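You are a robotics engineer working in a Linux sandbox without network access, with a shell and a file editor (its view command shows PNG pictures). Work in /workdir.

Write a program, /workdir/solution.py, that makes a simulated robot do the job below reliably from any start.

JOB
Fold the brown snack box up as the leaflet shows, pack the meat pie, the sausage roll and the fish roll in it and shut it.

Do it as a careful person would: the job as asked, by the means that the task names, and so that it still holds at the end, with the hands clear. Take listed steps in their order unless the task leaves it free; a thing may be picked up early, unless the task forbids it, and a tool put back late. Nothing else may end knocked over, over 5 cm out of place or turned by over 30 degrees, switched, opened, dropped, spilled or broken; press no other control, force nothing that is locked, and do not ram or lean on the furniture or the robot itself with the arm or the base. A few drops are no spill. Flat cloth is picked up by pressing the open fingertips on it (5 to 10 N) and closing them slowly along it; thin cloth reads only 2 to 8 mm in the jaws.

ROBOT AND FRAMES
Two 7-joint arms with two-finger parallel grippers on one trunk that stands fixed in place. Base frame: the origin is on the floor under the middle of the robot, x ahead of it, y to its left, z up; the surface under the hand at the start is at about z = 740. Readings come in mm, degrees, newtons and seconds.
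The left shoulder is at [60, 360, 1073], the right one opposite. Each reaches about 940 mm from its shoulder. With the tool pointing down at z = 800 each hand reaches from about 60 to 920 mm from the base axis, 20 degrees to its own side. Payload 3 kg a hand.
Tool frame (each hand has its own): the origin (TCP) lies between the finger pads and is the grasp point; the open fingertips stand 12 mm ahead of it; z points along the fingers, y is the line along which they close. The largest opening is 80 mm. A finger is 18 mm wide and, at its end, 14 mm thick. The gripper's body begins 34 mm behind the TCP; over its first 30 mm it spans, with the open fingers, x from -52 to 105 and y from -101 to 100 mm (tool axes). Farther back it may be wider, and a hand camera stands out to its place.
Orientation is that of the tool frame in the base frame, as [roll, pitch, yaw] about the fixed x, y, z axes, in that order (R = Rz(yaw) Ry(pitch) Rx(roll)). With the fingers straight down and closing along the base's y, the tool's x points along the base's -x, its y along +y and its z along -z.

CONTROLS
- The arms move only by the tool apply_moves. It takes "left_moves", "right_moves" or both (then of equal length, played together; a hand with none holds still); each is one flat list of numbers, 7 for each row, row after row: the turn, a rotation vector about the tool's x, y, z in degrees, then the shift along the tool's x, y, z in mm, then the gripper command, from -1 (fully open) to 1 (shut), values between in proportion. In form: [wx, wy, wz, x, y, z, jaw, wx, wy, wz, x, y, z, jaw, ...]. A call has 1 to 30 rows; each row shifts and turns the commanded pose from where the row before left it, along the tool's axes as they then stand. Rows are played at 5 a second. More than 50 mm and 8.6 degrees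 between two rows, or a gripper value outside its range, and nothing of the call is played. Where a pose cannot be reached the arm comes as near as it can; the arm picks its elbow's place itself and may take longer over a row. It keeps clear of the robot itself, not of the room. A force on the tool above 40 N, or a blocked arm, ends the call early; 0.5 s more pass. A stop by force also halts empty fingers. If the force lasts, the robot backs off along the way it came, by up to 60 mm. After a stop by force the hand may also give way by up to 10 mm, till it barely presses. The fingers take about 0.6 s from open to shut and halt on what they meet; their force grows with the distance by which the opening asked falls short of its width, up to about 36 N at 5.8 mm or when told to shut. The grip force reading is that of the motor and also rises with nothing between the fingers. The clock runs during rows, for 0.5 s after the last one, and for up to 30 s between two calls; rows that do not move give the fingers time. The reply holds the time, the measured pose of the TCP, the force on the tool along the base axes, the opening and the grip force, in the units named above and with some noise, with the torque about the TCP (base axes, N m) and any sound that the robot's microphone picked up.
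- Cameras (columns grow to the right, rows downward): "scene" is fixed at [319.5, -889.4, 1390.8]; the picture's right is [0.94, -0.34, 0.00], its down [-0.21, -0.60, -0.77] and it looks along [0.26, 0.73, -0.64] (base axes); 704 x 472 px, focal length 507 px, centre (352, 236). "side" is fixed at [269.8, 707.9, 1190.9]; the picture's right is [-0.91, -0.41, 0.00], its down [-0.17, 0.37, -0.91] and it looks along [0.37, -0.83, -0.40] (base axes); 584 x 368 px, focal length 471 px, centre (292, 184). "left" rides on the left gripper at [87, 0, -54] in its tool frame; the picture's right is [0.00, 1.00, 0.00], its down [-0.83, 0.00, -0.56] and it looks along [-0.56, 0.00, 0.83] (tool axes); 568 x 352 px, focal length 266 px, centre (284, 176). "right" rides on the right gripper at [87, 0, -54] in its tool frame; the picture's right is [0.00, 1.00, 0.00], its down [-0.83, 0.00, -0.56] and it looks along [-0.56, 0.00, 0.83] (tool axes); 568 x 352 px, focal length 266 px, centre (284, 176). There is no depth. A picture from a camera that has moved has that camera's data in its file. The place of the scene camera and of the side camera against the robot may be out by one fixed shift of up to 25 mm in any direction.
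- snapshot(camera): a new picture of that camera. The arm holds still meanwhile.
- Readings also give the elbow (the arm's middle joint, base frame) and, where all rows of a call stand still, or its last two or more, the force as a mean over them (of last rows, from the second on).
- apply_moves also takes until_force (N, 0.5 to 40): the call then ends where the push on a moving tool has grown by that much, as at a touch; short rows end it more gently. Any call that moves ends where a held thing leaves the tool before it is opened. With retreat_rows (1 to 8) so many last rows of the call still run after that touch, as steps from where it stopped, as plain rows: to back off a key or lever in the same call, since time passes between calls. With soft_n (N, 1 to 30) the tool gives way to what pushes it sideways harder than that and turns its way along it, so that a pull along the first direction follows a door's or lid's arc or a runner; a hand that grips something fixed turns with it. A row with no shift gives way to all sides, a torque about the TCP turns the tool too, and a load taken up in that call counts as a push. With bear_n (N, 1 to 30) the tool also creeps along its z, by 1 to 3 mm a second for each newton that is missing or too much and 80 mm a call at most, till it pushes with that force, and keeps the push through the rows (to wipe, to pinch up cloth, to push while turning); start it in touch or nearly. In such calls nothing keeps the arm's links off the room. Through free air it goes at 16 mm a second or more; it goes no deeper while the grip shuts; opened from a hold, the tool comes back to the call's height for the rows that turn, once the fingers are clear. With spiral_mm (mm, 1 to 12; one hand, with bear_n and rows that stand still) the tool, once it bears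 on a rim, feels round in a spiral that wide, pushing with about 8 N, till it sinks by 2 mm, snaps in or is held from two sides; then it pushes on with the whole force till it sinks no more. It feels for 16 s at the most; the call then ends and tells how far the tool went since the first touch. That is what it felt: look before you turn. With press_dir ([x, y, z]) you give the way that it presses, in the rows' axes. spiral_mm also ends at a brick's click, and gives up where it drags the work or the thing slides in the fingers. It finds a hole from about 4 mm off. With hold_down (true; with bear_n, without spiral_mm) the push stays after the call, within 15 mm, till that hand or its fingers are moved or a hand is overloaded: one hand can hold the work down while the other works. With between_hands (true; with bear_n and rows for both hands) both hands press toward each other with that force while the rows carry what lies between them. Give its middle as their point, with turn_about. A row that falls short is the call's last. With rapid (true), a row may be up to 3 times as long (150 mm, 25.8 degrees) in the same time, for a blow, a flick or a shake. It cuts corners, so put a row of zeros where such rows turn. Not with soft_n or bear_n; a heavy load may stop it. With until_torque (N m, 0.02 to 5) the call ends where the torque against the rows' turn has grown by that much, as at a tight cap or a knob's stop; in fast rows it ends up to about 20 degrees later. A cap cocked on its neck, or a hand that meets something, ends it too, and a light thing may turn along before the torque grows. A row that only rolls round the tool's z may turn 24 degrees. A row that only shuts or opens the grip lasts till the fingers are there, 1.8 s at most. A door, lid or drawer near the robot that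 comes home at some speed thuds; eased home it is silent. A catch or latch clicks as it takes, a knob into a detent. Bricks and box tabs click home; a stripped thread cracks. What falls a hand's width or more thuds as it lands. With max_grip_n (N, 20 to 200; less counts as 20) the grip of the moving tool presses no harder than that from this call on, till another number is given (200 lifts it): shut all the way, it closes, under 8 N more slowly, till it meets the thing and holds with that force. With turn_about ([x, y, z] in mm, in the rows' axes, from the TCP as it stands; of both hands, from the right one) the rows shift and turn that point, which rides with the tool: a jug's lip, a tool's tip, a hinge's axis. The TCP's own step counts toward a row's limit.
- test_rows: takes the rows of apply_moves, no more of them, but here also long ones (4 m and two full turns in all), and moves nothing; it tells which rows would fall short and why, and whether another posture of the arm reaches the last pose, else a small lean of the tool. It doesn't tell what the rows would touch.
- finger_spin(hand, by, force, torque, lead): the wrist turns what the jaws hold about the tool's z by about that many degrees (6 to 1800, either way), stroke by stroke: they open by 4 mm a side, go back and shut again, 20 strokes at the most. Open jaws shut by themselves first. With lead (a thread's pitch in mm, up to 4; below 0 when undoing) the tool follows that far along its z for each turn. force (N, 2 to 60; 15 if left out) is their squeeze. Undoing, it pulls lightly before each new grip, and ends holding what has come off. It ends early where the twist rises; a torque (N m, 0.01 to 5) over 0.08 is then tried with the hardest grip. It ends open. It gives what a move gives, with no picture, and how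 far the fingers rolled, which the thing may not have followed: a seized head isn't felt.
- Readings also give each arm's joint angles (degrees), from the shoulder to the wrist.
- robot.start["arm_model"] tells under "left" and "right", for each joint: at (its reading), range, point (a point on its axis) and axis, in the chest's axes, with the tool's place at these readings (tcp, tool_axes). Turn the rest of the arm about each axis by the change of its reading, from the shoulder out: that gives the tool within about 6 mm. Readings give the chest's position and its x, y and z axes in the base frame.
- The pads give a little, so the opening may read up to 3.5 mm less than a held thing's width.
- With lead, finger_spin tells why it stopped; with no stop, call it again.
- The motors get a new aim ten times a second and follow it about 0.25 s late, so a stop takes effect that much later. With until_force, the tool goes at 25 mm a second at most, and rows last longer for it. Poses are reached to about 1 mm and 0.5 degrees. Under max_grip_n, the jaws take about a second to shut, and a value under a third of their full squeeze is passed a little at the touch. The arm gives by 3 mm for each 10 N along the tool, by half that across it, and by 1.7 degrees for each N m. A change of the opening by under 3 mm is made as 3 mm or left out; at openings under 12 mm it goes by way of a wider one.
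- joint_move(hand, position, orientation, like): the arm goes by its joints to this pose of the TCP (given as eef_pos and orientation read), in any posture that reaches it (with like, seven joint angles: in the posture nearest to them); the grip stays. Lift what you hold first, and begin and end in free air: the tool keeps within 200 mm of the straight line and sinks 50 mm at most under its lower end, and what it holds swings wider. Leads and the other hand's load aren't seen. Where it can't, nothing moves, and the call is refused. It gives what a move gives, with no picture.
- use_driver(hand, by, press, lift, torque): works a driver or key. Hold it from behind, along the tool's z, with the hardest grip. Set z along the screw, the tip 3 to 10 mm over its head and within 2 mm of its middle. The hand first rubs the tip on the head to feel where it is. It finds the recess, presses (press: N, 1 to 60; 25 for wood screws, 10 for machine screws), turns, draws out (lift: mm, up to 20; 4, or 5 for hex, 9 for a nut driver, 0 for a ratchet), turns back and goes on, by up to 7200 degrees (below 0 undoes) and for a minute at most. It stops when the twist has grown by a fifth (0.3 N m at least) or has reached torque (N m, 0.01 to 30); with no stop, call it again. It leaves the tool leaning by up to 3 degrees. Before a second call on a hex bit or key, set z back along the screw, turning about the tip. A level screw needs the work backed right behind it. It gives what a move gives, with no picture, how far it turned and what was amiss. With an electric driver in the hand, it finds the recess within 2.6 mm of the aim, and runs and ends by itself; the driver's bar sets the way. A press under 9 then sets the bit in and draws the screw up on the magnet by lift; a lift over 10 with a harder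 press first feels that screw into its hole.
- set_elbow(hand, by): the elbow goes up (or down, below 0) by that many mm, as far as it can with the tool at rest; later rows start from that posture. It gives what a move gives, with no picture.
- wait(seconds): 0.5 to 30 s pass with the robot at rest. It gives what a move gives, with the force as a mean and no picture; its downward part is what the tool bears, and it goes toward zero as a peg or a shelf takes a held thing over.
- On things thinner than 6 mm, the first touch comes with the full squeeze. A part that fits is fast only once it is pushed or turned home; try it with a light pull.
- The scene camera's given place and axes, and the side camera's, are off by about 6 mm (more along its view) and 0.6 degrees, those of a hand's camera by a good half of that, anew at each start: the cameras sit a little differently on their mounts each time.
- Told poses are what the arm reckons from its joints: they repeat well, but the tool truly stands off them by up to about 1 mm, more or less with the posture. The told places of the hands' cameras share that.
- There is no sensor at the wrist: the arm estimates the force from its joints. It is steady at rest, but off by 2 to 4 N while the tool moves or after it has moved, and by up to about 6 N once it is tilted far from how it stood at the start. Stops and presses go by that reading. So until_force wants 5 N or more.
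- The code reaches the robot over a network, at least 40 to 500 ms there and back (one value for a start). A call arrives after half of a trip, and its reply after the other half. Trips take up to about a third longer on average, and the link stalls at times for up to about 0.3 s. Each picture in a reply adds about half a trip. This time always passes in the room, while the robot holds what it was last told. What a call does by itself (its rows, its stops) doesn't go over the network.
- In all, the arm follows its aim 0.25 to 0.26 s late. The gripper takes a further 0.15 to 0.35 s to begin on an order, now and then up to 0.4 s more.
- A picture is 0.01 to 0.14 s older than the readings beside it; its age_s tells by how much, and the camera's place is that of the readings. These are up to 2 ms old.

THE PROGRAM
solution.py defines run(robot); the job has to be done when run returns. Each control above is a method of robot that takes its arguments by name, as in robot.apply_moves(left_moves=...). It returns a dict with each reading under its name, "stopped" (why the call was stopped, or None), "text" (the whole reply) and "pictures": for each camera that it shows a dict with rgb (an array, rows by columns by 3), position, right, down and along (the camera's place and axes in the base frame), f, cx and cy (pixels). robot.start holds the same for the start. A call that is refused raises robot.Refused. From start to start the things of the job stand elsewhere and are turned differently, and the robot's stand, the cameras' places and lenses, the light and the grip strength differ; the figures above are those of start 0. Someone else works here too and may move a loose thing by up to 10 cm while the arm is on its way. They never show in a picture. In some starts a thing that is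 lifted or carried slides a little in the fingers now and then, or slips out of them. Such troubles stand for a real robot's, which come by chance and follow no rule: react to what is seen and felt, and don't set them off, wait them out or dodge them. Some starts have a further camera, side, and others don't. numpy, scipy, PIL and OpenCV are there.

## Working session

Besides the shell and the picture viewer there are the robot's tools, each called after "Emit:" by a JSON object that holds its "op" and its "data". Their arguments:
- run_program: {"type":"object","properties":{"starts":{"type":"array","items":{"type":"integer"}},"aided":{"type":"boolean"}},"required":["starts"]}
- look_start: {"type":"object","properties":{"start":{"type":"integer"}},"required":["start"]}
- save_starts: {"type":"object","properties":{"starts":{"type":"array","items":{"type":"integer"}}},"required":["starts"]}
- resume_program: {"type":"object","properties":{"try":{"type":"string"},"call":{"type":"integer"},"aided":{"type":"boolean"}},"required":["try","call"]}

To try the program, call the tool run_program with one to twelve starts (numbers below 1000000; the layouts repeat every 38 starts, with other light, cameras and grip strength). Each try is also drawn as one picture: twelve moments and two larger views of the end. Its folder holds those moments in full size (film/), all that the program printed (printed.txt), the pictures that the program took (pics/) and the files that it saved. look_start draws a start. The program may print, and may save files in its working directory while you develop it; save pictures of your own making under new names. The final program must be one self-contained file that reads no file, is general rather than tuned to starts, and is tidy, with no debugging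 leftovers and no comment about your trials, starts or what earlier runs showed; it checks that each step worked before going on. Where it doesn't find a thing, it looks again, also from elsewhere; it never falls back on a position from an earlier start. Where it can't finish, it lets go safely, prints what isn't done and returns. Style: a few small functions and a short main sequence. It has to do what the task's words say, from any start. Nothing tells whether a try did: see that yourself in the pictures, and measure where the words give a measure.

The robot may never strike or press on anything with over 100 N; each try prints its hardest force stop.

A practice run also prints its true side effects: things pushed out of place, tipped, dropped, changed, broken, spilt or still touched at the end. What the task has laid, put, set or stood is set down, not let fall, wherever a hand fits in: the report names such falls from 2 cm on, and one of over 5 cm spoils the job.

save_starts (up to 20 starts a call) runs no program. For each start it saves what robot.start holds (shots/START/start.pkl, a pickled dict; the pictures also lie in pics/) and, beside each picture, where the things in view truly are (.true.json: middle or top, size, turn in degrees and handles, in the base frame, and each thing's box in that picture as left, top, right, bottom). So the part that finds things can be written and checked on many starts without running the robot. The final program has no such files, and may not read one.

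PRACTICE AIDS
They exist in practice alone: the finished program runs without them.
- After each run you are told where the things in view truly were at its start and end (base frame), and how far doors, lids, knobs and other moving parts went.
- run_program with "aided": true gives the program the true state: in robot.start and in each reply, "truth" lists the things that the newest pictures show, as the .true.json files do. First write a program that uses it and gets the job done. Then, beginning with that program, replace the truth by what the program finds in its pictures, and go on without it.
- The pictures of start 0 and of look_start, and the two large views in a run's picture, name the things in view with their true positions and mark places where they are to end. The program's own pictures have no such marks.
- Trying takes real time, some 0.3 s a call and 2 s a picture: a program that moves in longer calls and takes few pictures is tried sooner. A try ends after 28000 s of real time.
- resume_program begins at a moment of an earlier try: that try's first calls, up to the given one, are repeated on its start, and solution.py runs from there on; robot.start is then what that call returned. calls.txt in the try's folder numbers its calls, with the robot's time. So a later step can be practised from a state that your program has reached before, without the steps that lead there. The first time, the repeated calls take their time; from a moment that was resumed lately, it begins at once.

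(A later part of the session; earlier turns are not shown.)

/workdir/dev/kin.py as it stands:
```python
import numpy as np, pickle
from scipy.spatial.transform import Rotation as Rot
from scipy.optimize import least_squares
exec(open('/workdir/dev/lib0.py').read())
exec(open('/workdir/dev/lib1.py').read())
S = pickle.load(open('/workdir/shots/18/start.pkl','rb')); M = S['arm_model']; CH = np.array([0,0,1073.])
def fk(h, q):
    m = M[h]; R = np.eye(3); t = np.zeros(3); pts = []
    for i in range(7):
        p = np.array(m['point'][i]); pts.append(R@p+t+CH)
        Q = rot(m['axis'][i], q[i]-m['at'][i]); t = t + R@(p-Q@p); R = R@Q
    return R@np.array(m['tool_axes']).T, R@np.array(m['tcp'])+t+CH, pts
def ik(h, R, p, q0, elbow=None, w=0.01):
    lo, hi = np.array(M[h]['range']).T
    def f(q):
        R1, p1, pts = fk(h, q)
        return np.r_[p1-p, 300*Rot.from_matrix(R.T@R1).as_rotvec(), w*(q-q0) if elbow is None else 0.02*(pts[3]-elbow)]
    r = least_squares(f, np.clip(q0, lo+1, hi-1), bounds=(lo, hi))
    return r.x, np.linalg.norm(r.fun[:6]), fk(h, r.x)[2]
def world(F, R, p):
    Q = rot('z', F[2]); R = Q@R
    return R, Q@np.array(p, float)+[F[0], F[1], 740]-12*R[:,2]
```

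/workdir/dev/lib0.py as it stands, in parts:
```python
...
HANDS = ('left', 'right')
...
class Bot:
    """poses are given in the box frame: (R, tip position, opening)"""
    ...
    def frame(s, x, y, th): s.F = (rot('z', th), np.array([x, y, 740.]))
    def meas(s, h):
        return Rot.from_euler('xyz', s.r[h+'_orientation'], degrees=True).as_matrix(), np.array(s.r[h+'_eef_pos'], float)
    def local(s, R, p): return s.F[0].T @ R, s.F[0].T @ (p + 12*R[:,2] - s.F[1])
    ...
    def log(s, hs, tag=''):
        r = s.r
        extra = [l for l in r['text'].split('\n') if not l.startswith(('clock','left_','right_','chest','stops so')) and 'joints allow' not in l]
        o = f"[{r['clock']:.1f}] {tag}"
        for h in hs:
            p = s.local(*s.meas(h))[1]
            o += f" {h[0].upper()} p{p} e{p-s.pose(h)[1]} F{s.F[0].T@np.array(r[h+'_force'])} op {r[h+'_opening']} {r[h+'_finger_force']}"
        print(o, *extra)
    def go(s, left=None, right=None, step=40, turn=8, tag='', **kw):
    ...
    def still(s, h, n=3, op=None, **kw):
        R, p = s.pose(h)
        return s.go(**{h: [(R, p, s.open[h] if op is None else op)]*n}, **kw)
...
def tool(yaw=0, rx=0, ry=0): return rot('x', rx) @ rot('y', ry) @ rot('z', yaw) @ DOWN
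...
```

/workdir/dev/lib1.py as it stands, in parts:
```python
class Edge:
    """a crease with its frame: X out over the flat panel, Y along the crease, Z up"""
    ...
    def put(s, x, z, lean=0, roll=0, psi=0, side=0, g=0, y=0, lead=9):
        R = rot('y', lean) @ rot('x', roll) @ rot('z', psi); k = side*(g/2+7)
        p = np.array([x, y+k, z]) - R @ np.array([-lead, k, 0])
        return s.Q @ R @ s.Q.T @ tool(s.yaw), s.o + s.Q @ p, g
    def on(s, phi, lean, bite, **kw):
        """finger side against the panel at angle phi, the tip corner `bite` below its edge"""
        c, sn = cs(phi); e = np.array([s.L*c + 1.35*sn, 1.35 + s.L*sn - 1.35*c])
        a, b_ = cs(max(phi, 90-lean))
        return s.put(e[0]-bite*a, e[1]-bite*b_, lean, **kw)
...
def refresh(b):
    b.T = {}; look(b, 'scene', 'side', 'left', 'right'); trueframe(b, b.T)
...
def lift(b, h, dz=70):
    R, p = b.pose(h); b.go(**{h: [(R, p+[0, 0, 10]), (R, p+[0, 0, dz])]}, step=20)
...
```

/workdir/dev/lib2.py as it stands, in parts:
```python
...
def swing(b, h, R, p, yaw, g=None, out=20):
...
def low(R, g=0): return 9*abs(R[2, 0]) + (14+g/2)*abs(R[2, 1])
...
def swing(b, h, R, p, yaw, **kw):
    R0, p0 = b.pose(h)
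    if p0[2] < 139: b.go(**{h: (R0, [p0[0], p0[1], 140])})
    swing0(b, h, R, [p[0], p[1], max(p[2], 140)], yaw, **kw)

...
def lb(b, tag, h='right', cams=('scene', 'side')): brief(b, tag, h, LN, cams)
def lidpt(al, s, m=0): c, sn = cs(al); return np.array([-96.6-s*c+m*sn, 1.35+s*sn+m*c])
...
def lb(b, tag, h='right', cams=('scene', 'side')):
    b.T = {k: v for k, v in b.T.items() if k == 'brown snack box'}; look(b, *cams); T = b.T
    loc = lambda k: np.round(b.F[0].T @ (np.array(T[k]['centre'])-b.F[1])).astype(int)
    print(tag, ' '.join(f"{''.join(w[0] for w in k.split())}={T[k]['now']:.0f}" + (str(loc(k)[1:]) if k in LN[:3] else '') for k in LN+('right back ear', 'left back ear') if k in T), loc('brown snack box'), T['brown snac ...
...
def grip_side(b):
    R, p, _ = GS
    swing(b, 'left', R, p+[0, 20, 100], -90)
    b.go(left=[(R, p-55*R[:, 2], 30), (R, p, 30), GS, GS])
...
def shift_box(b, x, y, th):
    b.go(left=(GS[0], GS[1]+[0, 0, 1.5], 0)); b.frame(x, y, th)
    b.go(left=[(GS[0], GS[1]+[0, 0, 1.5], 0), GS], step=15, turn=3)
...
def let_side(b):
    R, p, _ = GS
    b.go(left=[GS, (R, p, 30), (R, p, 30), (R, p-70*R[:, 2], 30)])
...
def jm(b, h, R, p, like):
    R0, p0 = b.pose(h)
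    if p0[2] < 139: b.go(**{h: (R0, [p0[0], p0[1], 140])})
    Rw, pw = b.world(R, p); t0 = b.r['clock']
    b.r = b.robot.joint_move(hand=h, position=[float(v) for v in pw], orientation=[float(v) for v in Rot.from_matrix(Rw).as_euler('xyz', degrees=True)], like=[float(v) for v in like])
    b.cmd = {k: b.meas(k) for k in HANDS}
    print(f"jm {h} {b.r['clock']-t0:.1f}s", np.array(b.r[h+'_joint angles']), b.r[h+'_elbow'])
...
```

Emit:
{"op": "resume_program", "data": {"try": "055_start18", "call": 295, "aided": true}}

```text
start 18: the program ran to its end; ended at 490 s after 13 calls; force stops 0; side effects: snack box lid is still touched; picture: runs/062_start18/film.png
truly, at the start (base frame, mm): brown snack box middle [546.0, -108.0, 741.0], turned 180.0 degrees; meat pie middle [449.0, 214.0, 753.0], turned 61.0 degrees; brown snack box inside top [546.0, -110.0, 743.0], turned 180.0 degrees; sausage roll middle [597.0, 192.0, 753.0], turned 77.0 degrees; fish roll middle [654.0, 291.0, 752.0], turned 3.0 degrees; brown snack box right side middle [428.0, -107.0, 741.0], turned to 0.0 degrees (shut 90.0, open 0.0); brown snack box front wall middle [547.0, 15.0, 741.0], turned to -0.0 degrees (shut 90.0, open 0.0); brown snack box right front ear middle [429.0, 15.0, 741.0], turned to -0.0 degrees (shut 90.0, open 0.0); brown snack box back wall middle [545.0, -231.0, 741.0], turned to -0.0 degrees (shut 90.0, open 0.0); brown snack box inner wall middle [547.0, 75.0, 741.0], turned to -0.0 degrees (shut 90.0, open 0.0); brown snack box wall top middle [547.0, 45.0, 741.0], turned to -0.0 degrees (shut 90.0, open 0.0); brown snack box left side middle [664.0, -109.0, 741.0], turned to 0.0 degrees (shut 90.0, open 0.0); brown snack box right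 back ear middle [427.0, -230.0, 741.0], turned to 0.0 degrees (shut 90.0, open 0.0); brown snack box left front ear middle [665.0, 14.0, 741.0], turned to -0.0 degrees (shut 90.0, open 0.0); brown snack box left back ear middle [663.0, -231.0, 741.0], turned to 0.0 degrees (shut 90.0, open 0.0); brown snack box lid middle [544.0, -349.0, 741.0], turned to 0.0 degrees (shut 90.0, open 0.0)
truly, at the end (base frame, mm): brown snack box middle [559.0, -11.0, 761.0], turned -180.0 degrees; meat pie middle [449.0, 214.0, 753.0], turned 61.0 degrees; brown snack box inside top [559.0, -13.0, 762.0], turned -180.0 degrees; sausage roll middle [597.0, 192.0, 753.0], turned 77.0 degrees; fish roll middle [654.0, 291.0, 752.0], turned 3.0 degrees; brown snack box lid middle [559.0, -248.0, 767.0], turned to -2.2 degrees (shut 90.0, open 0.0); brown snack box right lid wing middle [451.0, -252.0, 768.0], turned to 1.4 degrees (shut 90.0, open 0.0); brown snack box left lid wing middle [645.0, -248.0, 788.0], turned to 93.3 degrees (shut 90.0, open 0.0); brown snack box back wall middle [559.0, -132.0, 747.0], turned to 23.2 degrees (shut 90.0, open 0.0); brown snack box lid flap middle [559.0, -332.0, 803.0], turned to 97.6 degrees (shut 90.0, open 0.0); brown snack box left back ear middle [621.0, -105.0, 769.0], turned to 96.2 degrees (shut 90.0, open 0.0); brown snack box right back ear middle [497.0, -104.0, 769.0], turned to 98.4 degrees (shut 90.0, open 0.0); brown snack box left side middle [651.0, -17.0, 787.0], turned to 89.8 degrees (shut 90.0, open 0.0); brown snack box right side middle [468.0, -17.0, 787.0], turned to 90.1 degrees (shut 90.0, open 0.0); brown snack box inner wall middle [559.0, 71.0, 806.0], turned to 94.1 degrees (shut 90.0, open 0.0); brown snack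 box wall top middle [559.0, 69.0, 832.0], turned to 85.1 degrees (shut 90.0, open 0.0)
truly, parts that move: brown snack box right side turns from 90 (shut) to 0 (open) degrees: 0 at the start, 0 to 90.1 on the way, 90.1 at the end; brown snack box front wall turns from 90 (shut) to 0 (open) degrees: -0 at the start, -0 to -0 on the way, -0 at the end; brown snack box right front ear turns from 90 (shut) to 0 (open) degrees: -0 at the start, -0 to -0 on the way, -0 at the end; brown snack box back wall turns from 90 (shut) to 0 (open) degrees: -0 at the start, -0 to 23.7 on the way, 23.2 at the end; brown snack box inner wall turns from 90 (shut) to 0 (open) degrees: -0 at the start, -0 to 94.1 on the way, 94.1 at the end; brown snack box wall top turns from 90 (shut) to 0 (open) degrees: -0 at the start, -0 to 85.1 on the way, 85.1 at the end; brown snack box left side turns from 90 (shut) to 0 (open) degrees: 0 at the start, 0 to 89.8 on the way, 89.8 at the end; brown snack box right back ear turns from 90 (shut) to 0 (open) degrees: 0 at the start, 0 to 98.4 on the way, 98.4 at the end
frame [558.7  -9.1] 0.1
swing left 6.0s [  27.3   19.9    8.3  109.2    9.9   44.4 -151.6] [218.9, 264.9, 1341.9] [-0.5 -0.1  0.3] clock: 472.9
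jm right 5.8s [-92.6  71.1 107.1 146.  -65.4  83.5  55. ] [126.1, -654.0, 1197.9]
jm bw=24[-120   12] l=-2[-229   57] lf=98[-303  110] rlw=1 llw=93 rbe=98 lbe=96 [0 1 1] 0 L [ 1.  1. -2.] R [ 2. -0. -3.]
[490.1]  R p[-157.7 -256.1   31.3] e[-24.8  -1.1  25.1] F[ 1.6 -0.4 -2.7] op 0.0 20.6 right hand out of reach, approached as far as the arm can: row 3 (row 3: joint 6 at its end (1 is at the shoulder); short by 10.0 mm and 3.0 degrees)
```

```bash
cd /workdir; cat > dev/e25.py <<'E'
def run(robot):
    b = Bot(robot); b.frame(559, -10, 0); b.strict = False; h = 'right'
    J = lambda t: print(t, np.round(b.r[h+'_joint angles']), np.round(b.r[h+'_elbow']), b.local(*b.meas(h))[1])
    b.go(left=(tool(0), [20, 100, 260], 0)); lift(b, h, 80)
    E = Edge(-87.1, -255, 180, 0, 43)
    jm(b, h, tool(0), [-100,-300,230], [-85,62,75,158,-105,55,80])
    b.still(h, 25); J('still')
    for w in ((tool(0), [-175,-255,230], 0), (tool(0), [-175,-255,136], 0), (tool(0, ry=-12), [-175,-255,66], 0)):
        b.go(right=w); J('go')
    b.still(h, 25); J('still')
    for k in range(3):
        b.go(right=[(tool(0, ry=-12), [-175,-255,166], 0), (tool(0, ry=-12), [-175,-255,66], 0)]); J('updown')
    b.go(right=(tool(0, ry=-25), [-175,-255,26], 0)); J('low')
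    b.go(right=(tool(0), [-175,-255,136], 0)); J('up')
    b.go(right=(tool(0), [-100,-300,230], 0)); J('up')
    for k in range(3):
        b.go(right=[(tool(0), [50,-400,230], 0), (tool(0), [-100,-300,230], 0)]); J('side')
    b.r = robot.set_elbow(hand=h, by=200); b.cmd[h] = b.meas(h); J('elbow')
    for k in range(3):
        b.go(right=[(tool(0), [50,-400,230], 0), (tool(0), [-100,-300,230], 0)]); J('side')
    for w in ((tool(0), [-175,-255,136], 0), (tool(0, ry=-12), [-175,-255,66], 0), (tool(0, ry=-12), [-175,-255,16], 0), (tool(0, ry=-18), [-175,-255,16], 0), (tool(0, ry=-25), [-175,-255,16], 0)):
        b.go(right=w); J('go')
E
cat dev/lib0.py dev/lib1.py dev/lib2.py dev/e25.py > solution.py
```

```text
(no output)
```

Emit:
{"op": "resume_program", "data": {"try": "055_start18", "call": 295, "aided": false}}

```text
start 18: the program ran to its end; ended at 532 s after 26 calls; force stops 0; side effects: none; picture: runs/063_start18/film.png
truly, at the start (base frame, mm): brown snack box middle [546.0, -108.0, 741.0], turned 180.0 degrees; meat pie middle [449.0, 214.0, 753.0], turned 61.0 degrees; brown snack box inside top [546.0, -110.0, 743.0], turned 180.0 degrees; sausage roll middle [597.0, 192.0, 753.0], turned 77.0 degrees; fish roll middle [654.0, 291.0, 752.0], turned 3.0 degrees; brown snack box right side middle [428.0, -107.0, 741.0], turned to 0.0 degrees (shut 90.0, open 0.0); brown snack box front wall middle [547.0, 15.0, 741.0], turned to -0.0 degrees (shut 90.0, open 0.0); brown snack box right front ear middle [429.0, 15.0, 741.0], turned to -0.0 degrees (shut 90.0, open 0.0); brown snack box back wall middle [545.0, -231.0, 741.0], turned to -0.0 degrees (shut 90.0, open 0.0); brown snack box inner wall middle [547.0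, 75.0, 741.0], turned to -0.0 degrees (shut 90.0, open 0.0); brown snack box wall top middle [547.0, 45.0, 741.0], turned to -0.0 degrees (shut 90.0, open 0.0); brown snack box left side middle [664.0, -109.0, 741.0], turned to 0.0 degrees (shut 90.0, open 0.0); brown snack box right back ear middle [427.0, -230.0, 741.0], turned to 0.0 degrees (shut 90.0, open 0.0); brown snack box left front ear middle [665.0, 14.0, 741.0], turned to -0.0 degrees (shut 90.0, open 0.0); brown snack box left back ear middle [663.0, -231.0, 741.0], turned to 0.0 degrees (shut 90.0, open 0.0); brown snack box lid middle [544.0, -349.0, 741.0], turned to 0.0 degrees (shut 90.0, open 0.0)
truly, at the end (base frame, mm): brown snack box middle [559.0, -9.0, 741.0], turned -180.0 degrees; meat pie middle [449.0, 214.0, 753.0], turned 61.0 degrees; brown snack box inside top [559.0, -11.0, 743.0], turned -180.0 degrees; sausage roll middle [597.0, 192.0, 753.0], turned 77.0 degrees; fish roll middle [654.0, 291.0, 752.0], turned 3.0 degrees; brown snack box right lid wing middle [451.0, -243.0, 798.0], turned to 1.4 degrees (shut 90.0, open 0.0); brown snack box lid middle [559.0, -239.0, 797.0], turned to -2.1 degrees (shut 90.0, open 0.0); brown snack box right back ear middle [497.0, -98.0, 768.0], turned to 98.4 degrees (shut 90.0, open 0.0); brown snack box lid flap middle [559.0, -313.0, 850.0], turned to 98.0 degrees (shut 90.0, open 0.0); brown snack box wall top middle [559.0, 85.0, 795.0], turned to 85.1 degrees (shut 90.0, open 0.0); brown snack box back wall middle [559.0, -130.0, 752.0], turned to 23.7 degrees (shut 90.0, open 0.0); brown snack box inner wall middle [559.0, 81.0, 769.0], turned to 94.1 degrees (shut 90.0, open 0.0); brown snack box front wall middle [559.0, 88.0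, 768.0], turned to 89.5 degrees (shut 90.0, open 0.0); brown snack box right side middle [468.0, -9.0, 768.0], turned to 90.1 degrees (shut 90.0, open 0.0); brown snack box left lid wing middle [645.0, -235.0, 817.0], turned to 93.3 degrees (shut 90.0, open 0.0); brown snack box left side middle [651.0, -9.0, 768.0], turned to 89.8 degrees (shut 90.0, open 0.0)
truly, parts that move: brown snack box right side turns from 90 (shut) to 0 (open) degrees: 0 at the start, 0 to 90.1 on the way, 90.1 at the end; brown snack box front wall turns from 90 (shut) to 0 (open) degrees: -0 at the start, -0 to 89.5 on the way, 89.5 at the end; brown snack box right front ear turns from 90 (shut) to 0 (open) degrees: -0 at the start, -0 to -0 on the way, -0 at the end; brown snack box back wall turns from 90 (shut) to 0 (open) degrees: -0 at the start, -0 to 23.7 on the way, 23.7 at the end; brown snack box inner wall turns from 90 (shut) to 0 (open) degrees: -0 at the start, -0 to 94.1 on the way, 94.1 at the end; brown snack box wall top turns from 90 (shut) to 0 (open) degrees: -0 at the start, -0 to 85.1 on the way, 85.1 at the end; brown snack box left side turns from 90 (shut) to 0 (open) degrees: 0 at the start, 0 to 89.8 on the way, 89.8 at the end; brown snack box right back ear turns from 90 (shut) to 0 (open) degrees: 0 at the start, 0 to 98.4 on the way, 98.4 at the end
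-65.6  83.7  54.8] [125.1, -655.0, 1196.9]
still [-93.  71. 107. 146. -66.  84.  55.] [ 125. -655. 1197.] [ -99.8 -300.5  230.3]
go [-95.  73. 113. 157. -62.  83.  64.] [ 110. -658. 1197.] [-175.3 -254.   228.9]
go [-92.  70.  96. 160. -78.  73.  67.] [ 130. -657. 1189.] [-174.9 -254.5  135.6]
go [-115.   -9.  120.  167.  -58.   -8.   65.] [ 164. -307. 1378.] [-174.9 -255.    66. ]
still [-115.   -9.  120.  167.  -58.   -8.   65.] [ 164. -307. 1378.] [-174.8 -255.1   66. ]
updown [-116.   -9.  121.  167.  -60.   -8.   66.] [ 164. -308. 1378.] [-175.3 -255.7   65.9]
updown [-115.   -9.  120.  168.  -58.   -8.   64.] [ 164. -306. 1378.] [-175.3 -255.4   65.6]
updown [-115.   -9.  120.  168.  -57.   -8.   64.] [ 163. -307. 1378.] [-174.8 -254.9   66.1]
[502.0]  R p[-174.5 -255.7   36.2] e[ 0.5 -0.7 10.2] F[ 0.7 -0.1 -2.8] op 0.0 20.6 right hand out of reach, approached as far as the arm can: row 2 (row 2: joint 4, 6 at its end (1 is at the shoulder); short by 11.0 mm and 3.0 degrees)
low [-130.  -22.  153.  173.   -1.  -33.   27.] [ 210. -241. 1338.] [-174.5 -255.7   36.2]
[504.1]  R p[-174.9 -255.2   82.6] e[  0.1  -0.2 -53.4] F[ 0.1 -1.2 -1.2] op 0.0 20.4 right hand out of reach, approached as far as the arm can: row 2 (row 2: joint 4 at its end (1 is at the shoulder); short by 20.0 mm and 4.0 degrees)
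up [-58.  -4.  75. 173.  -7.  -3.  25.] [ 127. -316. 1390.] [-174.9 -255.2   82.6]
up [-14. -19.  22. 152.  10.  46.   0.] [  39. -323. 1397.] [-100.1 -298.3  230. ]
side [-15. -19.  23. 152.  10.  46.  -0.] [  39. -321. 1397.] [ -99.6 -298.7  229.4]
side [-14. -19.  22. 152.  10.  46.   0.] [  38. -323. 1397.] [-100.1 -298.2  229.8]
side [-15. -19.  24. 152.  10.  46.  -0.] [  38. -320. 1396.] [ -99.6 -298.   229.4]
elbow [-15. -19.  23. 152.  10.  46.  -0.] [  39. -320. 1396.] [ -99.3 -298.2  229.2]
side [-14. -19.  22. 152.  10.  46.  -0.] [  37. -322. 1397.] [-100.5 -300.2  230.5]
side [-16. -19.  24. 152.  11.  46.  -1.] [  36. -319. 1396.] [-100.7 -300.   229.6]
side [-17. -20.  25. 152.  11.  46.  -2.] [  36. -316. 1396.] [-100.7 -300.1  230.7]
go [-10. -16.  31. 167.  18.  28.   4.] [  46. -315. 1396.] [-175.5 -255.5  137.1]
go [-64. -37. 106. 162.  96.  27. -47.] [  38. -137. 1311.] [-175.  -254.7   66.1]
go [-74. -46. 119. 158. 111.  31. -55.] [  59.  -95. 1264.] [-175.5 -254.6   17. ]
go [-70. -49. 120. 158. 124.  30. -62.] [  38.  -85. 1248.] [-175.7 -254.8   17.7]
go [-66. -54. 121. 159. 137.  30. -66.] [   9.  -74. 1223.] [-175.3 -254.6   17.1]
```

```bash
cd /workdir; cat >> dev/lib2.py <<'E'
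def lid_fold(b, E, RH, hx, hy, ry, top=170, press=8, a0=36, o='left', h='right', leans=(25, 25)):
    s = -96.6-hy; d = low(RH); J = lambda t: print(t, np.round(b.r[h+'_joint angles']))
    def H(al): y, z = lidpt(al, s, 1.35); return RH, np.array([hx, y, z+d+1]), 0
    def P(a):
        R, p, g = E.on(a, np.interp(a, [60, 150], leans), 10); p[2] = max(p[2], 6.2); return R, p, g
    R, p, g = P(15); out = E.Q @ [20, 0, 0]
    swing(b, o, RH, [hx, -20, 220], ry[0]); swing(b, h, tool(ry[1]), p+[0, 0, 220], ry[1])
    b.go(**{h: [(tool(ry[1]), p+out+[0, 0, 130], 0), (R, p+out+[0, 0, 15], 0)]}); J('out')
    b.go(**{o: [(RH, H(a0)[1]+[0, 0, 60], 0)]+[H(a) for a in np.linspace(a0, 9, 10)]})
    b.go(**{h: [(R, p+out/2, 0), (R, p, 0)]})
    b.go(**{o: [H(a) for a in np.linspace(9, 1, 9)[1:]]+[(RH, [hx, hy, z+d], 0) for z in np.arange(5, 4.4-press, -0.8)]}); lb(b, 'pressed'); J('')
    b.go(**{h: [P(a) for a in list(range(15, 125, 5))+list(range(125, top, 3))+[top]]}, step=5)
    b.still(h, 15); b.log(HANDS); lb(b, 'swept', cams=('scene', 'side', h)); J('')
    b.go(**{h: [P(a) for a in range(top-8, 80, -8)]+[E.put(30, 70, 10), E.put(70, 100, 0)]}, step=25)
    b.go(**{o: [H(a) for a in (0, 2, 6, 12, 20, 28, a0)]+[(RH, H(a0)[1]+[0, 0, 70], 0)]}); lb(b, 'rest'); J('')
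E
cat > dev/e24.py <<'E'
def run(robot):
    b = Bot(robot); refresh(b); b.frame(559, -9, 0)
    lift(b, 'right', 80); lift(b, 'left', 80); b.go(left=(tool(0), [-90, 60, 230], 0)); b.go(right=(tool(180), [40, -330, 240], 0))
    grip_side(b); shift_box(b, 600, 15, 0); let_side(b)
    lid_fold(b, Edge(-87.1, -260, 180, 0, 43), tool(180, rx=-12), 25, -212, (-180, 0), leans=(10, 20))
    refresh(b)
E
cat dev/lib0.py dev/lib1.py dev/lib2.py dev/e24.py > solution.py
```

```text
(no output)
```

Emit:
{"op": "resume_program", "data": {"try": "055_start18", "call": 295, "aided": true}}

```text
start 18: the program ran to its end; ended at 509 s after 23 calls; force stops 0; side effects: snack box lid is still touched; snack box left back ear is still touched; picture: runs/064_start18/film.png
truly, at the start (base frame, mm): brown snack box middle [546.0, -108.0, 741.0], turned 180.0 degrees; meat pie middle [449.0, 214.0, 753.0], turned 61.0 degrees; brown snack box inside top [546.0, -110.0, 743.0], turned 180.0 degrees; sausage roll middle [597.0, 192.0, 753.0], turned 77.0 degrees; fish roll middle [654.0, 291.0, 752.0], turned 3.0 degrees; brown snack box right side middle [428.0, -107.0, 741.0], turned to 0.0 degrees (shut 90.0, open 0.0); brown snack box front wall middle [547.0, 15.0, 741.0], turned to -0.0 degrees (shut 90.0, open 0.0); brown snack box right front ear middle [429.0, 15.0, 741.0], turned to -0.0 degrees (shut 90.0, open 0.0); brown snack box back wall middle [545.0, -231.0, 741.0], turned to -0.0 degrees (shut 90.0, open 0.0); brown snack box inner wall middle [547.0, 75.0, 741.0], turned to -0.0 degrees (shut 90.0, open 0.0); brown snack box wall top middle [547.0, 45.0, 741.0], turned to -0.0 degrees (shut 90.0, open 0.0); brown snack box left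 side middle [664.0, -109.0, 741.0], turned to 0.0 degrees (shut 90.0, open 0.0); brown snack box right back ear middle [427.0, -230.0, 741.0], turned to 0.0 degrees (shut 90.0, open 0.0); brown snack box left front ear middle [665.0, 14.0, 741.0], turned to -0.0 degrees (shut 90.0, open 0.0); brown snack box left back ear middle [663.0, -231.0, 741.0], turned to 0.0 degrees (shut 90.0, open 0.0); brown snack box lid middle [544.0, -349.0, 741.0], turned to 0.0 degrees (shut 90.0, open 0.0)
truly, at the end (base frame, mm): brown snack box middle [603.0, 8.0, 779.0], turned -180.0 degrees; meat pie middle [449.0, 214.0, 753.0], turned 61.0 degrees; brown snack box lid middle [605.0, -225.0, 741.0], turned to 0.0 degrees (shut 90.0, open 0.0); brown snack box right lid wing middle [497.0, -230.0, 742.0], turned to 1.4 degrees (shut 90.0, open 0.0); brown snack box left lid wing middle [691.0, -228.0, 762.0], turned to 93.3 degrees (shut 90.0, open 0.0); brown snack box back wall middle [604.0, -107.0, 741.0], turned to 22.9 degrees (shut 90.0, open 0.0); brown snack box left back ear middle [666.0, -82.0, 769.0], turned to 100.6 degrees (shut 90.0, open 0.0); brown snack box lid flap middle [606.0, -313.0, 763.0], turned to 98.0 degrees (shut 90.0, open 0.0); brown snack box right back ear middle [541.0, -84.0, 769.0], turned to 98.2 degrees (shut 90.0, open 0.0); brown snack box left side middle [695.0, -1.0, 804.0], turned to 89.9 degrees (shut 90.0, open 0.0); brown snack box right side middle [512.0, -3.0, 804.0], turned to 90.0 degrees (shut 90.0, open 0.0); brown snack box inner wall middle [602.0, 80.0, 839.0], turned to 94.0 degrees (shut 90.0, open 0.0); brown snack box wall top middle [602.0, 74.0, 865.0], turned to 85.2 degrees (shut 90.0, open 0.0); leaflet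 middle [912.0, -32.0, 873.0], turned -97.0 degrees
truly, parts that move: brown snack box right side turns from 90 (shut) to 0 (open) degrees: 0 at the start, 0 to 90.1 on the way, 90 at the end; brown snack box front wall turns from 90 (shut) to 0 (open) degrees: -0 at the start, -0 to -0 on the way, -0 at the end; brown snack box right front ear turns from 90 (shut) to 0 (open) degrees: -0 at the start, -0 to -0 on the way, -0 at the end; brown snack box back wall turns from 90 (shut) to 0 (open) degrees: -0 at the start, -0 to 23.7 on the way, 22.9 at the end; brown snack box inner wall turns from 90 (shut) to 0 (open) degrees: -0 at the start, -0 to 94.1 on the way, 94 at the end; brown snack box wall top turns from 90 (shut) to 0 (open) degrees: -0 at the start, -0 to 85.2 on the way, 85.2 at the end; brown snack box left side turns from 90 (shut) to 0 (open) degrees: 0 at the start, 0 to 89.9 on the way, 89.9 at the end; brown snack box right back ear turns from 90 (shut) to 0 (open) degrees: 0 at the start, 0 to 98.4 on the way, 98.2 at the end
frame [558.7  -9.1] 0.1
swing left 3.5s [ 55.    8.8 -19.1 140.1  28.3  27.1 -78.5] [153.9, 273.0, 1372.8] [ 0.   0.2 -0.3] clock: 478.1
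swing left 2.6s [  27.1   24.     4.1  102.5   11.8   48.  -157.1] [238.9, 262.1, 1327.9] [-0.3 -0.1 -0.1] clock: 488.6
swing right 5.3s [ 18.1 -14.1  -2.2 149.3  -0.9  44.8  16.5] [64.2, -362.0, 1400.0] [ 0.   0.1 -0.3] clock: 493.9
out [ 30.  20. -14. 158. -14.  -8.  31.]
pressed bw=23[-122    1] l=0[-240    1] lf=98[-328   23] rlw=1 llw=93 rbe=98 lbe=101 [ 3 -7 39] 23 L [-4.  3. 10.] R [ 0.  0. -2.]
 [ 26.  24. -12. 154. -14.  -8.  30.]
[508.6]  R p[-112.7 -259.7   29. ] e[-43.7   0.3  11.1] F[ 0.7 -0.7 -1.1] op 0.0 20.3 right hand out of reach, approached as far as the arm can: row 13 (row 13: the arm would meet the other arm; short by 4.0 mm and 1.0 degrees)
```

```bash
cd /workdir; cat > /tmp/a.py <<'E'
exec(open('/workdir/dev/kin.py').read())
def skel(h,q):
    R,p,P=fk(h,q); z=R[:,2]
    return {'fore':(P[3],P[4]),'l6':(P[4],p-207*z),'l7':(p-207*z,p-100*z),'hand':(p-65*z-70*R[:,1],p-65*z+70*R[:,1]),'fing':(p-40*z,p+12*z),'cam':(p+R@[87,0,-66],)*2,'blk':(p+R@[-40,0,-70],)*2}
def dist(a,b):
    t=np.linspace(0,1,21)[:,None]; A=a[0]+t*(a[1]-a[0]); B=b[0]+t*(b[1]-b[0]); return np.linalg.norm(A[:,None]-B[None],axis=2).min()
def case(tag,F,Lp,Rp,qL,qR):
    ql,e,_=ik('left',*world(F,*Lp),np.array(qL,float)); qr,e2,_=ik('right',*world(F,*Rp),np.array(qR,float))
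    A=skel('left',ql);B=skel('right',qr)
    D=sorted((round(dist(A[i],B[j])),'L'+i,'R'+j) for i in A for j in B)
    print(tag,ql.round(),qr.round()); print('   ',[d for d in D if d[0]<215])
RH=tool(180,rx=-12)
case('064 stop',(600,15,0),(RH,[25,-212,5]),(tool(0,ry=-11),[-112.7,-260,29]),[36,46,4,80,10,46,-140],[26,24,-12,154,-14,-8,30])
case('060 end',(559,-10,0),(RH,[20,-215,5]),(tool(0,ry=-25),[-63.6,-255,9]),[36,46,12,80,0,46,-135],[-69.6,63,63.9,146.2,-126.7,50.5,91.8])
case('060 top',(559,-10,0),(RH,[20,-215,5]),(tool(0,ry=-25),[-85,-255,30]),[36,46,12,80,0,46,-135],[-69.6,63,63.9,146.2,-126.7,50.5,91.8])
case('far wing',(559,-10,0),(tool(0,rx=-12),[-25,-215,5]),(tool(180,ry=25),[63,-250,9]),[36,46,12,80,0,46,40],[0,30,10,115,0,70,-170])
case('near side',(495,-108,0),(RH,[30,35,5]),(tool(0,ry=-25),[-60,-35,12]),[36,30,12,110,0,46,-135],[30,24,0,154,0,-8,30])
E
python /tmp/a.py
```

```text
064 stop [  40.   67.    4.   62.    7.   44. -143.] [ 24.  21. -10. 152. -14.  -4.  29.]
    [(104, 'Lblk', 'Rblk'), (114, 'Lblk', 'Rhand'), (116, 'Lhand', 'Rblk'), (125, 'Lblk', 'Rfing'), (135, 'Ll7', 'Rblk'), (142, 'Lfing', 'Rblk'), (146, 'Lblk', 'Rl7'), (147, 'Lfing', 'Rfing'), (147, 'Lhand', 'Rfing'), (152, 'Lfore', 'Rhand'), (152, 'Ll6', 'Rhand'), (153, 'Lhand', 'Rhand'), (153, 'Ll7', 'Rhand'), (160, 'Lfing', 'Rhand'), (165, 'Lhand', 'Rl7'), (168, 'Ll7', 'Rfing'), (173, 'Ll6', 'Rblk'), (176, 'Ll7', 'Rl7'), (177, 'Lfore', 'Rblk'), (177, 'Lfore', 'Rl7'), (177, 'Ll6', 'Rl7'), (185, 'Lfore', 'Rl6'), (185, 'Ll6', 'Rl6'), (189, 'Lfing', 'Rl7'), (204, 'Ll7', 'Rl6'), (208, 'Lblk', 'Rcam'), (209, 'Lfore', 'Rfing'), (209, 'Ll6', 'Rfing'), (214, 'Lcam', 'Rblk')]
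060 end [  40.   64.   11.   68.   -1.   40. -135.] [ -70.   63.   64.  146. -127.   50.   92.]
    [(72, 'Lblk', 'Rblk'), (76, 'Lblk', 'Rhand'), (82, 'Lhand', 'Rblk'), (92, 'Lblk', 'Rfing'), (93, 'Lfing', 'Rfing'), (105, 'Ll7', 'Rblk'), (106, 'Lfing', 'Rblk'), (110, 'Lblk', 'Rl7'), (111, 'Lhand', 'Rfing'), (116, 'Lhand', 'Rhand'), (118, 'Lfing', 'Rhand'), (122, 'Ll7', 'Rhand'), (132, 'Lhand', 'Rl7'), (136, 'Ll7', 'Rfing'), (145, 'Ll7', 'Rl7'), (151, 'Lfing', 'Rl7'), (158, 'Lfore', 'Rhand'), (158, 'Ll6', 'Rhand'), (167, 'Ll6', 'Rblk'), (171, 'Lblk', 'Rcam'), (176, 'Ll6', 'Rl7'), (179, 'Lcam', 'Rblk'), (179, 'Lfore', 'Rl7'), (182, 'Lfore', 'Rblk'), (184, 'Ll6', 'Rl6'), (185, 'Lfore', 'Rl6'), (192, 'Lblk', 'Rl6'), (194, 'Lcam', 'Rfing'), (194, 'Ll7', 'Rl6'), (201, 'Lfing', 'Rcam'), (201, 'Lhand', 'Rcam'), (203, 'Lcam', 'Rhand'), (209, 'Lhand', 'Rl6'), (209, 'Ll6', 'Rfing'), (214, 'Lfore', 'Rfing')]
060 top [  40.   64.   11.   68.   -1.   40. -135.] [ -74.   60.   68.  151. -125.   50.   92.]
    [(93, 'Lblk', 'Rblk'), (99, 'Lblk', 'Rhand'), (100, 'Lblk', 'Rfing'), (107, 'Lhand', 'Rblk'), (114, 'Lfing', 'Rfing'), (121, 'Lhand', 'Rfing'), (121, 'Ll7', 'Rblk'), (132, 'Lfing', 'Rblk'), (134, 'Lblk', 'Rl7'), (138, 'Lhand', 'Rhand'), (138, 'Ll7', 'Rhand'), (144, 'Lfing', 'Rhand'), (145, 'Ll7', 'Rfing'), (151, 'Lfore', 'Rhand'), (151, 'Ll6', 'Rhand'), (157, 'Lhand', 'Rl7'), (164, 'Ll6', 'Rblk'), (166, 'Ll7', 'Rl7'), (174, 'Lfore', 'Rblk'), (178, 'Lfing', 'Rl7'), (184, 'Ll6', 'Rl7'), (185, 'Lfore', 'Rl7'), (187, 'Lblk', 'Rcam'), (200, 'Lfore', 'Rl6'), (200, 'Ll6', 'Rl6'), (202, 'Ll6', 'Rfing'), (203, 'Lcam', 'Rblk'), (205, 'Lfore', 'Rfing'), (207, 'Lcam', 'Rfing')]
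far wing [42. 58. 10. 80. -0. 34. 47.] [   2.   45.    8.   97.   -2.   62. -170.]
    [(71, 'Lblk', 'Rblk'), (81, 'Lblk', 'Rhand'), (87, 'Lhand', 'Rblk'), (92, 'Lblk', 'Rfing'), (95, 'Lfing', 'Rfing'), (105, 'Ll7', 'Rblk'), (107, 'Lfing', 'Rblk'), (112, 'Lblk', 'Rl7'), (114, 'Lhand', 'Rfing'), (121, 'Lhand', 'Rhand'), (123, 'Lfing', 'Rhand'), (126, 'Ll7', 'Rhand'), (135, 'Ll6', 'Rfore'), (135, 'Ll7', 'Rfore'), (137, 'Lhand', 'Rl7'), (137, 'Ll7', 'Rfing'), (143, 'Ll6', 'Rl6'), (143, 'Ll7', 'Rl6'), (147, 'Ll7', 'Rl7'), (153, 'Lfing', 'Rl7'), (168, 'Ll6', 'Rblk'), (173, 'Lblk', 'Rcam'), (181, 'Lhand', 'Rfore'), (181, 'Lhand', 'Rl6'), (182, 'Lblk', 'Rl6'), (182, 'Lcam', 'Rblk'), (184, 'Lblk', 'Rfore'), (185, 'Ll6', 'Rhand'), (187, 'Ll6', 'Rl7'), (196, 'Lcam', 'Rfing'), (204, 'Lfing', 'Rcam'), (205, 'Lhand', 'Rcam'), (208, 'Lcam', 'Rhand'), (213, 'Ll6', 'Rfing')]
near side [  28.   43.   14.  112.    1.   19. -143.] [ 59.  31. -16. 155.  24. -25.  23.]
    [(84, 'Lblk', 'Rhand'), (91, 'Lhand', 'Rblk'), (101, 'Lblk', 'Rblk'), (114, 'Lfing', 'Rfing'), (116, 'Lblk', 'Rfing'), (118, 'Lhand', 'Rfing'), (123, 'Lhand', 'Rhand'), (126, 'Lfing', 'Rhand'), (129, 'Lfing', 'Rblk'), (129, 'Ll7', 'Rblk'), (129, 'Ll7', 'Rhand'), (134, 'Lblk', 'Rl7'), (140, 'Lhand', 'Rl7'), (156, 'Ll7', 'Rfing'), (166, 'Ll7', 'Rl7'), (168, 'Lfore', 'Rhand'), (168, 'Ll6', 'Rhand'), (169, 'Lfing', 'Rl7'), (185, 'Ll6', 'Rblk'), (188, 'Lblk', 'Rcam'), (194, 'Ll6', 'Rl7'), (195, 'Lfore', 'Rl7'), (197, 'Lcam', 'Rblk'), (198, 'Lfore', 'Rblk'), (201, 'Lfore', 'Rl6'), (201, 'Ll6', 'Rl6'), (208, 'Lhand', 'Rcam'), (209, 'Lblk', 'Rl6'), (209, 'Lcam', 'Rfing'), (210, 'Lcam', 'Rhand'), (214, 'Ll7', 'Rl6')]
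```

```bash
cd /workdir; cat >> dev/kin.py <<'E'
def skel(h,q):
    R,p,P=fk(h,q); z=R[:,2]
    return {'fore':(P[3],P[4]),'l6':(P[4],p-207*z),'l7':(p-207*z,p-100*z),'hand':(p-65*z-70*R[:,1],p-65*z+70*R[:,1]),'fing':(p-40*z,p+12*z),'cam':(p+R@[87,0,-66],)*2,'blk':(p+R@[-40,0,-70],)*2}
def dist(a,b):
    t=np.linspace(0,1,21)[:,None]; A=a[0]+t*(a[1]-a[0]); B=b[0]+t*(b[1]-b[0]); return np.linalg.norm(A[:,None]-B[None],axis=2).min()
E
cat > /tmp/a.py <<'E'
exec(open('/workdir/dev/kin.py').read())
for F in ((600,15,0),(620,40,0),(620,70,0)):
  for rx in (-12,):
    ql,e,_=ik('left',*world(F,tool(180,rx=rx),[25,-212,5]),np.array([36,46,12,80,0,46,-135.])); A=skel('left',ql); print(F,rx,ql.round(),round(e))
    for y,yaw,lean in ((-245,0,22),(-245,20,22),(-260,0,22),(-260,20,22),(-260,20,25)):
        E=Edge(-87.1,y,180,yaw,43); out=[]; Q=[]
        for a in (15,60,90,120,170):
            R,p,g=E.on(a,lean,10); p[2]=max(p[2],6.2)
            qr,e2,_=ik('right',*world(F,R,p),np.array([22,24,-5,154,-5,-8,25.-yaw])); B=skel('right',qr); Q.append(qr)
            out.append([dist(A['fore'],B[k]) for k in ('hand','l7','l6')]+[dist(A['blk'],B['hand']),dist(A['hand'],B['blk'])])
        Q=np.array(Q); print('  ',y,yaw,lean,np.min(out,0).round(),Q[:,3].max().round(),Q[:,5].round())
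E
python /tmp/a.py
```

```text
(600, 15, 0) -12 [  36.   67.   11.   62.   -1.   44. -139.] 0
   -245 0 22 [143. 165. 170.  77.  82.] 157.0 [-26. -21. -19. -18. -18.]
   -245 20 22 [163. 165. 170.  90.  85.] 157.0 [-26. -22. -19. -18. -18.]
   -260 0 22 [151. 177. 182.  77.  82.] 158.0 [-27. -22. -20. -19. -19.]
   -260 20 22 [170. 177. 182.  95.  84.] 158.0 [-27. -22. -20. -19. -19.]
   -260 20 25 [174. 182. 188.  98.  89.] 158.0 [-32. -27. -25. -23. -24.]
(620, 40, 0) -12 [  34.   67.   11.   62.   -1.   44. -142.] 0
   -245 0 22 [141. 161. 166.  77.  82.] 153.0 [-22. -18. -15. -14. -15.]
   -245 20 22 [161. 161. 166.  90.  85.] 153.0 [-22. -18. -15. -14. -15.]
   -260 0 22 [148. 174. 178.  77.  82.] 153.0 [-23. -19. -16. -15. -16.]
   -260 20 22 [168. 174. 178.  95.  84.] 153.0 [-23. -19. -16. -15. -16.]
   -260 20 25 [171. 179. 184.  98.  89.] 154.0 [-28. -24. -21. -20. -20.]
(620, 70, 0) -12 [  31.   62.   11.   71.   -1.   40. -144.] 0
   -245 0 22 [140. 158. 163.  77.  82.] 150.0 [-20. -15. -13. -12. -13.]
   -245 20 22 [159. 158. 163.  90.  85.] 150.0 [-20. -15. -13. -12. -13.]
   -260 0 22 [147. 171. 175.  77.  82.] 152.0 [-21. -17. -14. -13. -14.]
   -260 20 22 [166. 171. 175.  95.  84.] 152.0 [-21. -17. -14. -13. -14.]
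   -260 20 25 [170. 176. 181.  98.  89.] 152.0 [-25. -21. -19. -18. -18.]
```

```bash
cd /workdir; cat > /tmp/a.py <<'E'
exec(open('/workdir/dev/kin.py').read())
for F in ((540,0,20),(520,0,30),(500,0,35),(510,0,40)):
  for rx in (-12,):
    ql,e,_=ik('left',*world(F,tool(180,rx=rx),[25,-215,5]),np.array([36,46,12,80,0,46,-135.+F[2]])); A=skel('left',ql); print(F,rx,ql.round(),round(e), world(F,tool(0),[90,-335,0])[1].round())
    for y,yaw,lean in ((-235,0,25),(-250,0,25),(-235,0,30)):
        E=Edge(-87.1,y,180,yaw,43); out=[]; Q=[]
        for a in (15,60,90,120,170):
            R,p,g=E.on(a,lean,10); p[2]=max(p[2],6.2)
            qr,e2,_=ik('right',*world(F,R,p),np.array([12,24,-5,150,-5,-8,10.-yaw-F[2]])); B=skel('right',qr); Q.append(qr)
            out.append([dist(A['fore'],B[k]) for k in ('hand','l7','l6')]+[dist(A['blk'],B['hand']),dist(A['hand'],B['blk'])])
        Q=np.array(Q); print('  ',y,yaw,lean,np.min(out,0).round(),Q[:,3].max().round(),Q[:,5].round(),Q[0].round())
E
python /tmp/a.py
```

```text
(540, 0, 20) -12 [  37.   67.    9.   62.   -3.   40. -118.] 0 [ 739. -284.  752.]
   -235 0 25 [161. 189. 199.  81.  87.] 155.0 [-31. -26. -24. -22. -22.] [  7.  32.   1. 155.  -9. -31.  -4.]
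   -250 0 25 [168. 201. 210.  81.  87.] 154.0 [-31. -26. -23. -22. -22.] [  4.  32.   1. 154. -11. -31.  -4.]
   -235 0 30 [166. 198. 211.  87.  94.] 155.0 [-33. -33. -32. -31. -31.] [ -6.  33.  14. 155.  -0. -33. -15.]
(520, 0, 30) -12 [  37.   65.    7.   66.   -4.   38. -108.] 0 [ 765. -245.  752.]
   -235 0 25 [171. 202. 213.  81.  87.] 150.0 [-25. -21. -19. -17. -18.] [ -5.  33.   8. 150. -18. -25. -12.]
   -250 0 25 [178. 213. 223.  81.  87.] 149.0 [-24. -20. -17. -16. -17.] [ -9.  33.   9. 149. -20. -24. -12.]
   -235 0 30 [177. 210. 225.  87.  94.] 150.0 [-33. -29. -27. -25. -25.] [ -8.  36.  10. 150. -17. -33. -15.]
(500, 0, 35) -12 [  37.   62.    7.   71.   -5.   35. -102.] 0 [ 766. -223.  752.]
   -235 0 25 [177. 208. 220.  81.  87.] 149.0 [-23. -19. -17. -15. -16.] [-11.  33.  12. 149. -21. -23. -16.]
   -250 0 25 [184. 219. 231.  81.  87.] 147.0 [-22. -17. -15. -14. -15.] [-15.  34.  14. 147. -22. -22. -17.]
   -235 0 30 [183. 217. 233.  87.  94.] 149.0 [-31. -27. -24. -23. -23.] [-11.  36.  10. 149. -25. -31. -14.]
(510, 0, 40) -12 [ 35.  64.   6.  68.  -5.  36. -99.] 0 [ 794. -199.  752.]
   -235 0 25 [181. 212. 225.  81.  87.] 143.0 [-16. -13. -11. -10. -10.] [-20.  36.  21. 143. -19. -16. -25.]
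   -250 0 25 [188. 223. 235.  81.  87.] 141.0 [-15. -11.  -9.  -9.  -9.] [-23.  37.  22. 141. -19. -15. -28.]
   -235 0 30 [187. 221. 237.  87.  94.] 143.0 [-23. -19. -17. -16. -17.] [-21.  39.  19. 143. -26. -23. -21.]
```

```bash
cd /workdir; cat > dev/e24.py <<'E'
def run(robot):
    b = Bot(robot); refresh(b); b.frame(559, -9, 0)
    lift(b, 'right', 80); lift(b, 'left', 80); b.go(left=(tool(0), [-90, 60, 230], 0)); b.go(right=(tool(180), [40, -330, 240], 0))
    grip_side(b); shift_box(b, 497, 0, 38); let_side(b)
    lid_fold(b, Edge(-87.1, -235, 180, 0, 43), tool(180, rx=-12), 25, -215, (-180, 0), leans=(24, 24))
    refresh(b)
E
cat dev/lib0.py dev/lib1.py dev/lib2.py dev/e24.py > solution.py
```

```text
(no output)
```

Emit:
{"op": "resume_program", "data": {"try": "055_start18", "call": 295, "aided": true}}

```text
start 18: the program ran to its end; ended at 515 s after 23 calls; force stops 0; side effects: snack box lid is still touched; snack box right dust is still touched; picture: runs/065_start18/film.png
truly, at the start (base frame, mm): brown snack box middle [546.0, -108.0, 741.0], turned 180.0 degrees; meat pie middle [449.0, 214.0, 753.0], turned 61.0 degrees; brown snack box inside top [546.0, -110.0, 743.0], turned 180.0 degrees; sausage roll middle [597.0, 192.0, 753.0], turned 77.0 degrees; fish roll middle [654.0, 291.0, 752.0], turned 3.0 degrees; brown snack box right side middle [428.0, -107.0, 741.0], turned to 0.0 degrees (shut 90.0, open 0.0); brown snack box front wall middle [547.0, 15.0, 741.0], turned to -0.0 degrees (shut 90.0, open 0.0); brown snack box right front ear middle [429.0, 15.0, 741.0], turned to -0.0 degrees (shut 90.0, open 0.0); brown snack box back wall middle [545.0, -231.0, 741.0], turned to -0.0 degrees (shut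 90.0, open 0.0); brown snack box inner wall middle [547.0, 75.0, 741.0], turned to -0.0 degrees (shut 90.0, open 0.0); brown snack box wall top middle [547.0, 45.0, 741.0], turned to -0.0 degrees (shut 90.0, open 0.0); brown snack box left side middle [664.0, -109.0, 741.0], turned to 0.0 degrees (shut 90.0, open 0.0); brown snack box right back ear middle [427.0, -230.0, 741.0], turned to 0.0 degrees (shut 90.0, open 0.0); brown snack box left front ear middle [665.0, 14.0, 741.0], turned to -0.0 degrees (shut 90.0, open 0.0); brown snack box left back ear middle [663.0, -231.0, 741.0], turned to 0.0 degrees (shut 90.0, open 0.0); brown snack box lid middle [544.0, -349.0, 741.0], turned to 0.0 degrees (shut 90.0, open 0.0)
truly, at the end (base frame, mm): brown snack box middle [508.0, 1.0, 779.0], turned -140.0 degrees; meat pie middle [449.0, 214.0, 753.0], turned 61.0 degrees; brown snack box right lid wing middle [597.0, -234.0, 762.0], turned to 99.5 degrees (shut 90.0, open 0.0); brown snack box lid middle [659.0, -178.0, 741.0], turned to 0.0 degrees (shut 90.0, open 0.0); brown snack box left lid wing middle [727.0, -125.0, 762.0], turned to 93.2 degrees (shut 90.0, open 0.0); brown snack box back wall middle [583.0, -88.0, 741.0], turned to 23.1 degrees (shut 90.0, open 0.0); brown snack box lid flap middle [716.0, -245.0, 763.0], turned to 98.0 degrees (shut 90.0, open 0.0); brown snack box left back ear middle [616.0, -30.0, 769.0], turned to 96.5 degrees (shut 90.0, open 0.0); brown snack box right back ear middle [520.0, -110.0, 769.0], turned to 98.0 degrees (shut 90.0, open 0.0); brown snack box right side middle [445.0, -66.0, 804.0], turned to 90.1 degrees (shut 90.0, open 0.0); brown snack box left side middle [585.0, 52.0, 804.0], turned to 89.8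 degrees (shut 90.0, open 0.0); leaflet middle [912.0, -32.0, 873.0], turned -97.0 degrees; brown snack box inner wall middle [462.0, 55.0, 840.0], turned to 94.0 degrees (shut 90.0, open 0.0); brown snack box wall top middle [467.0, 50.0, 865.0], turned to 85.2 degrees (shut 90.0, open 0.0); brown snack box front wall middle [458.0, 61.0, 842.0], turned to 89.5 degrees (shut 90.0, open 0.0)
truly, parts that move: brown snack box right side turns from 90 (shut) to 0 (open) degrees: 0 at the start, 0 to 90.1 on the way, 90.1 at the end; brown snack box front wall turns from 90 (shut) to 0 (open) degrees: -0 at the start, -0 to 89.5 on the way, 89.5 at the end; brown snack box right front ear turns from 90 (shut) to 0 (open) degrees: -0 at the start, -0 to -0 on the way, -0 at the end; brown snack box back wall turns from 90 (shut) to 0 (open) degrees: -0 at the start, -0 to 23.7 on the way, 23.1 at the end; brown snack box inner wall turns from 90 (shut) to 0 (open) degrees: -0 at the start, -0 to 94.1 on the way, 94 at the end; brown snack box wall top turns from 90 (shut) to 0 (open) degrees: -0 at the start, -0 to 85.2 on the way, 85.2 at the end; brown snack box left side turns from 90 (shut) to 0 (open) degrees: 0 at the start, 0 to 89.8 on the way, 89.8 at the end; brown snack box right back ear turns from 90 (shut) to 0 (open) degrees: 0 at the start, 0 to 98.4 on the way, 98 at the end
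frame [558.7  -9.1] 0.1
swing left 3.5s [ 54.1   8.6 -18.2 140.1  28.2  27.4 -78.5] [154.1, 274.0, 1374.1] [ 0.1 -0.2  0.6] clock: 478.0
swing left 3.9s [-13.9  14.9  51.5 125.5 -14.4  34.3 -95.6] [203.0, 329.0, 1364.8] [-0.1 -0.3  0.4] clock: 491.7
swing right 4.1s [  6.2  -3.4   4.8 137.5   0.2  45.8 -27.2] [122.0, -346.2, 1393.0] [-0.4 -0.3  0.4] clock: 495.8
out [-36.  37.  46. 149.  35. -19. -74.]
pressed bw=23[-124    4] l=0[-242    4] lf=98[-330   26] rlw=11 llw=93 rbe=98 lbe=100 [ 4 -8 42] 23 L [ 1.  2. 12.] R [-1. -3. -5.]
 [-31.  40.  43. 145.  35. -20. -74.]
[515.2]  R p[ -74.7 -234.4   27. ] e[-5.9  0.6  9.7] F[-2.1 -2.4 -0.8] op 0.0 20.7 stopped in row 27 (left hand): the arm was blocked (hand on something outside); the commanded pose is now the measured one
```

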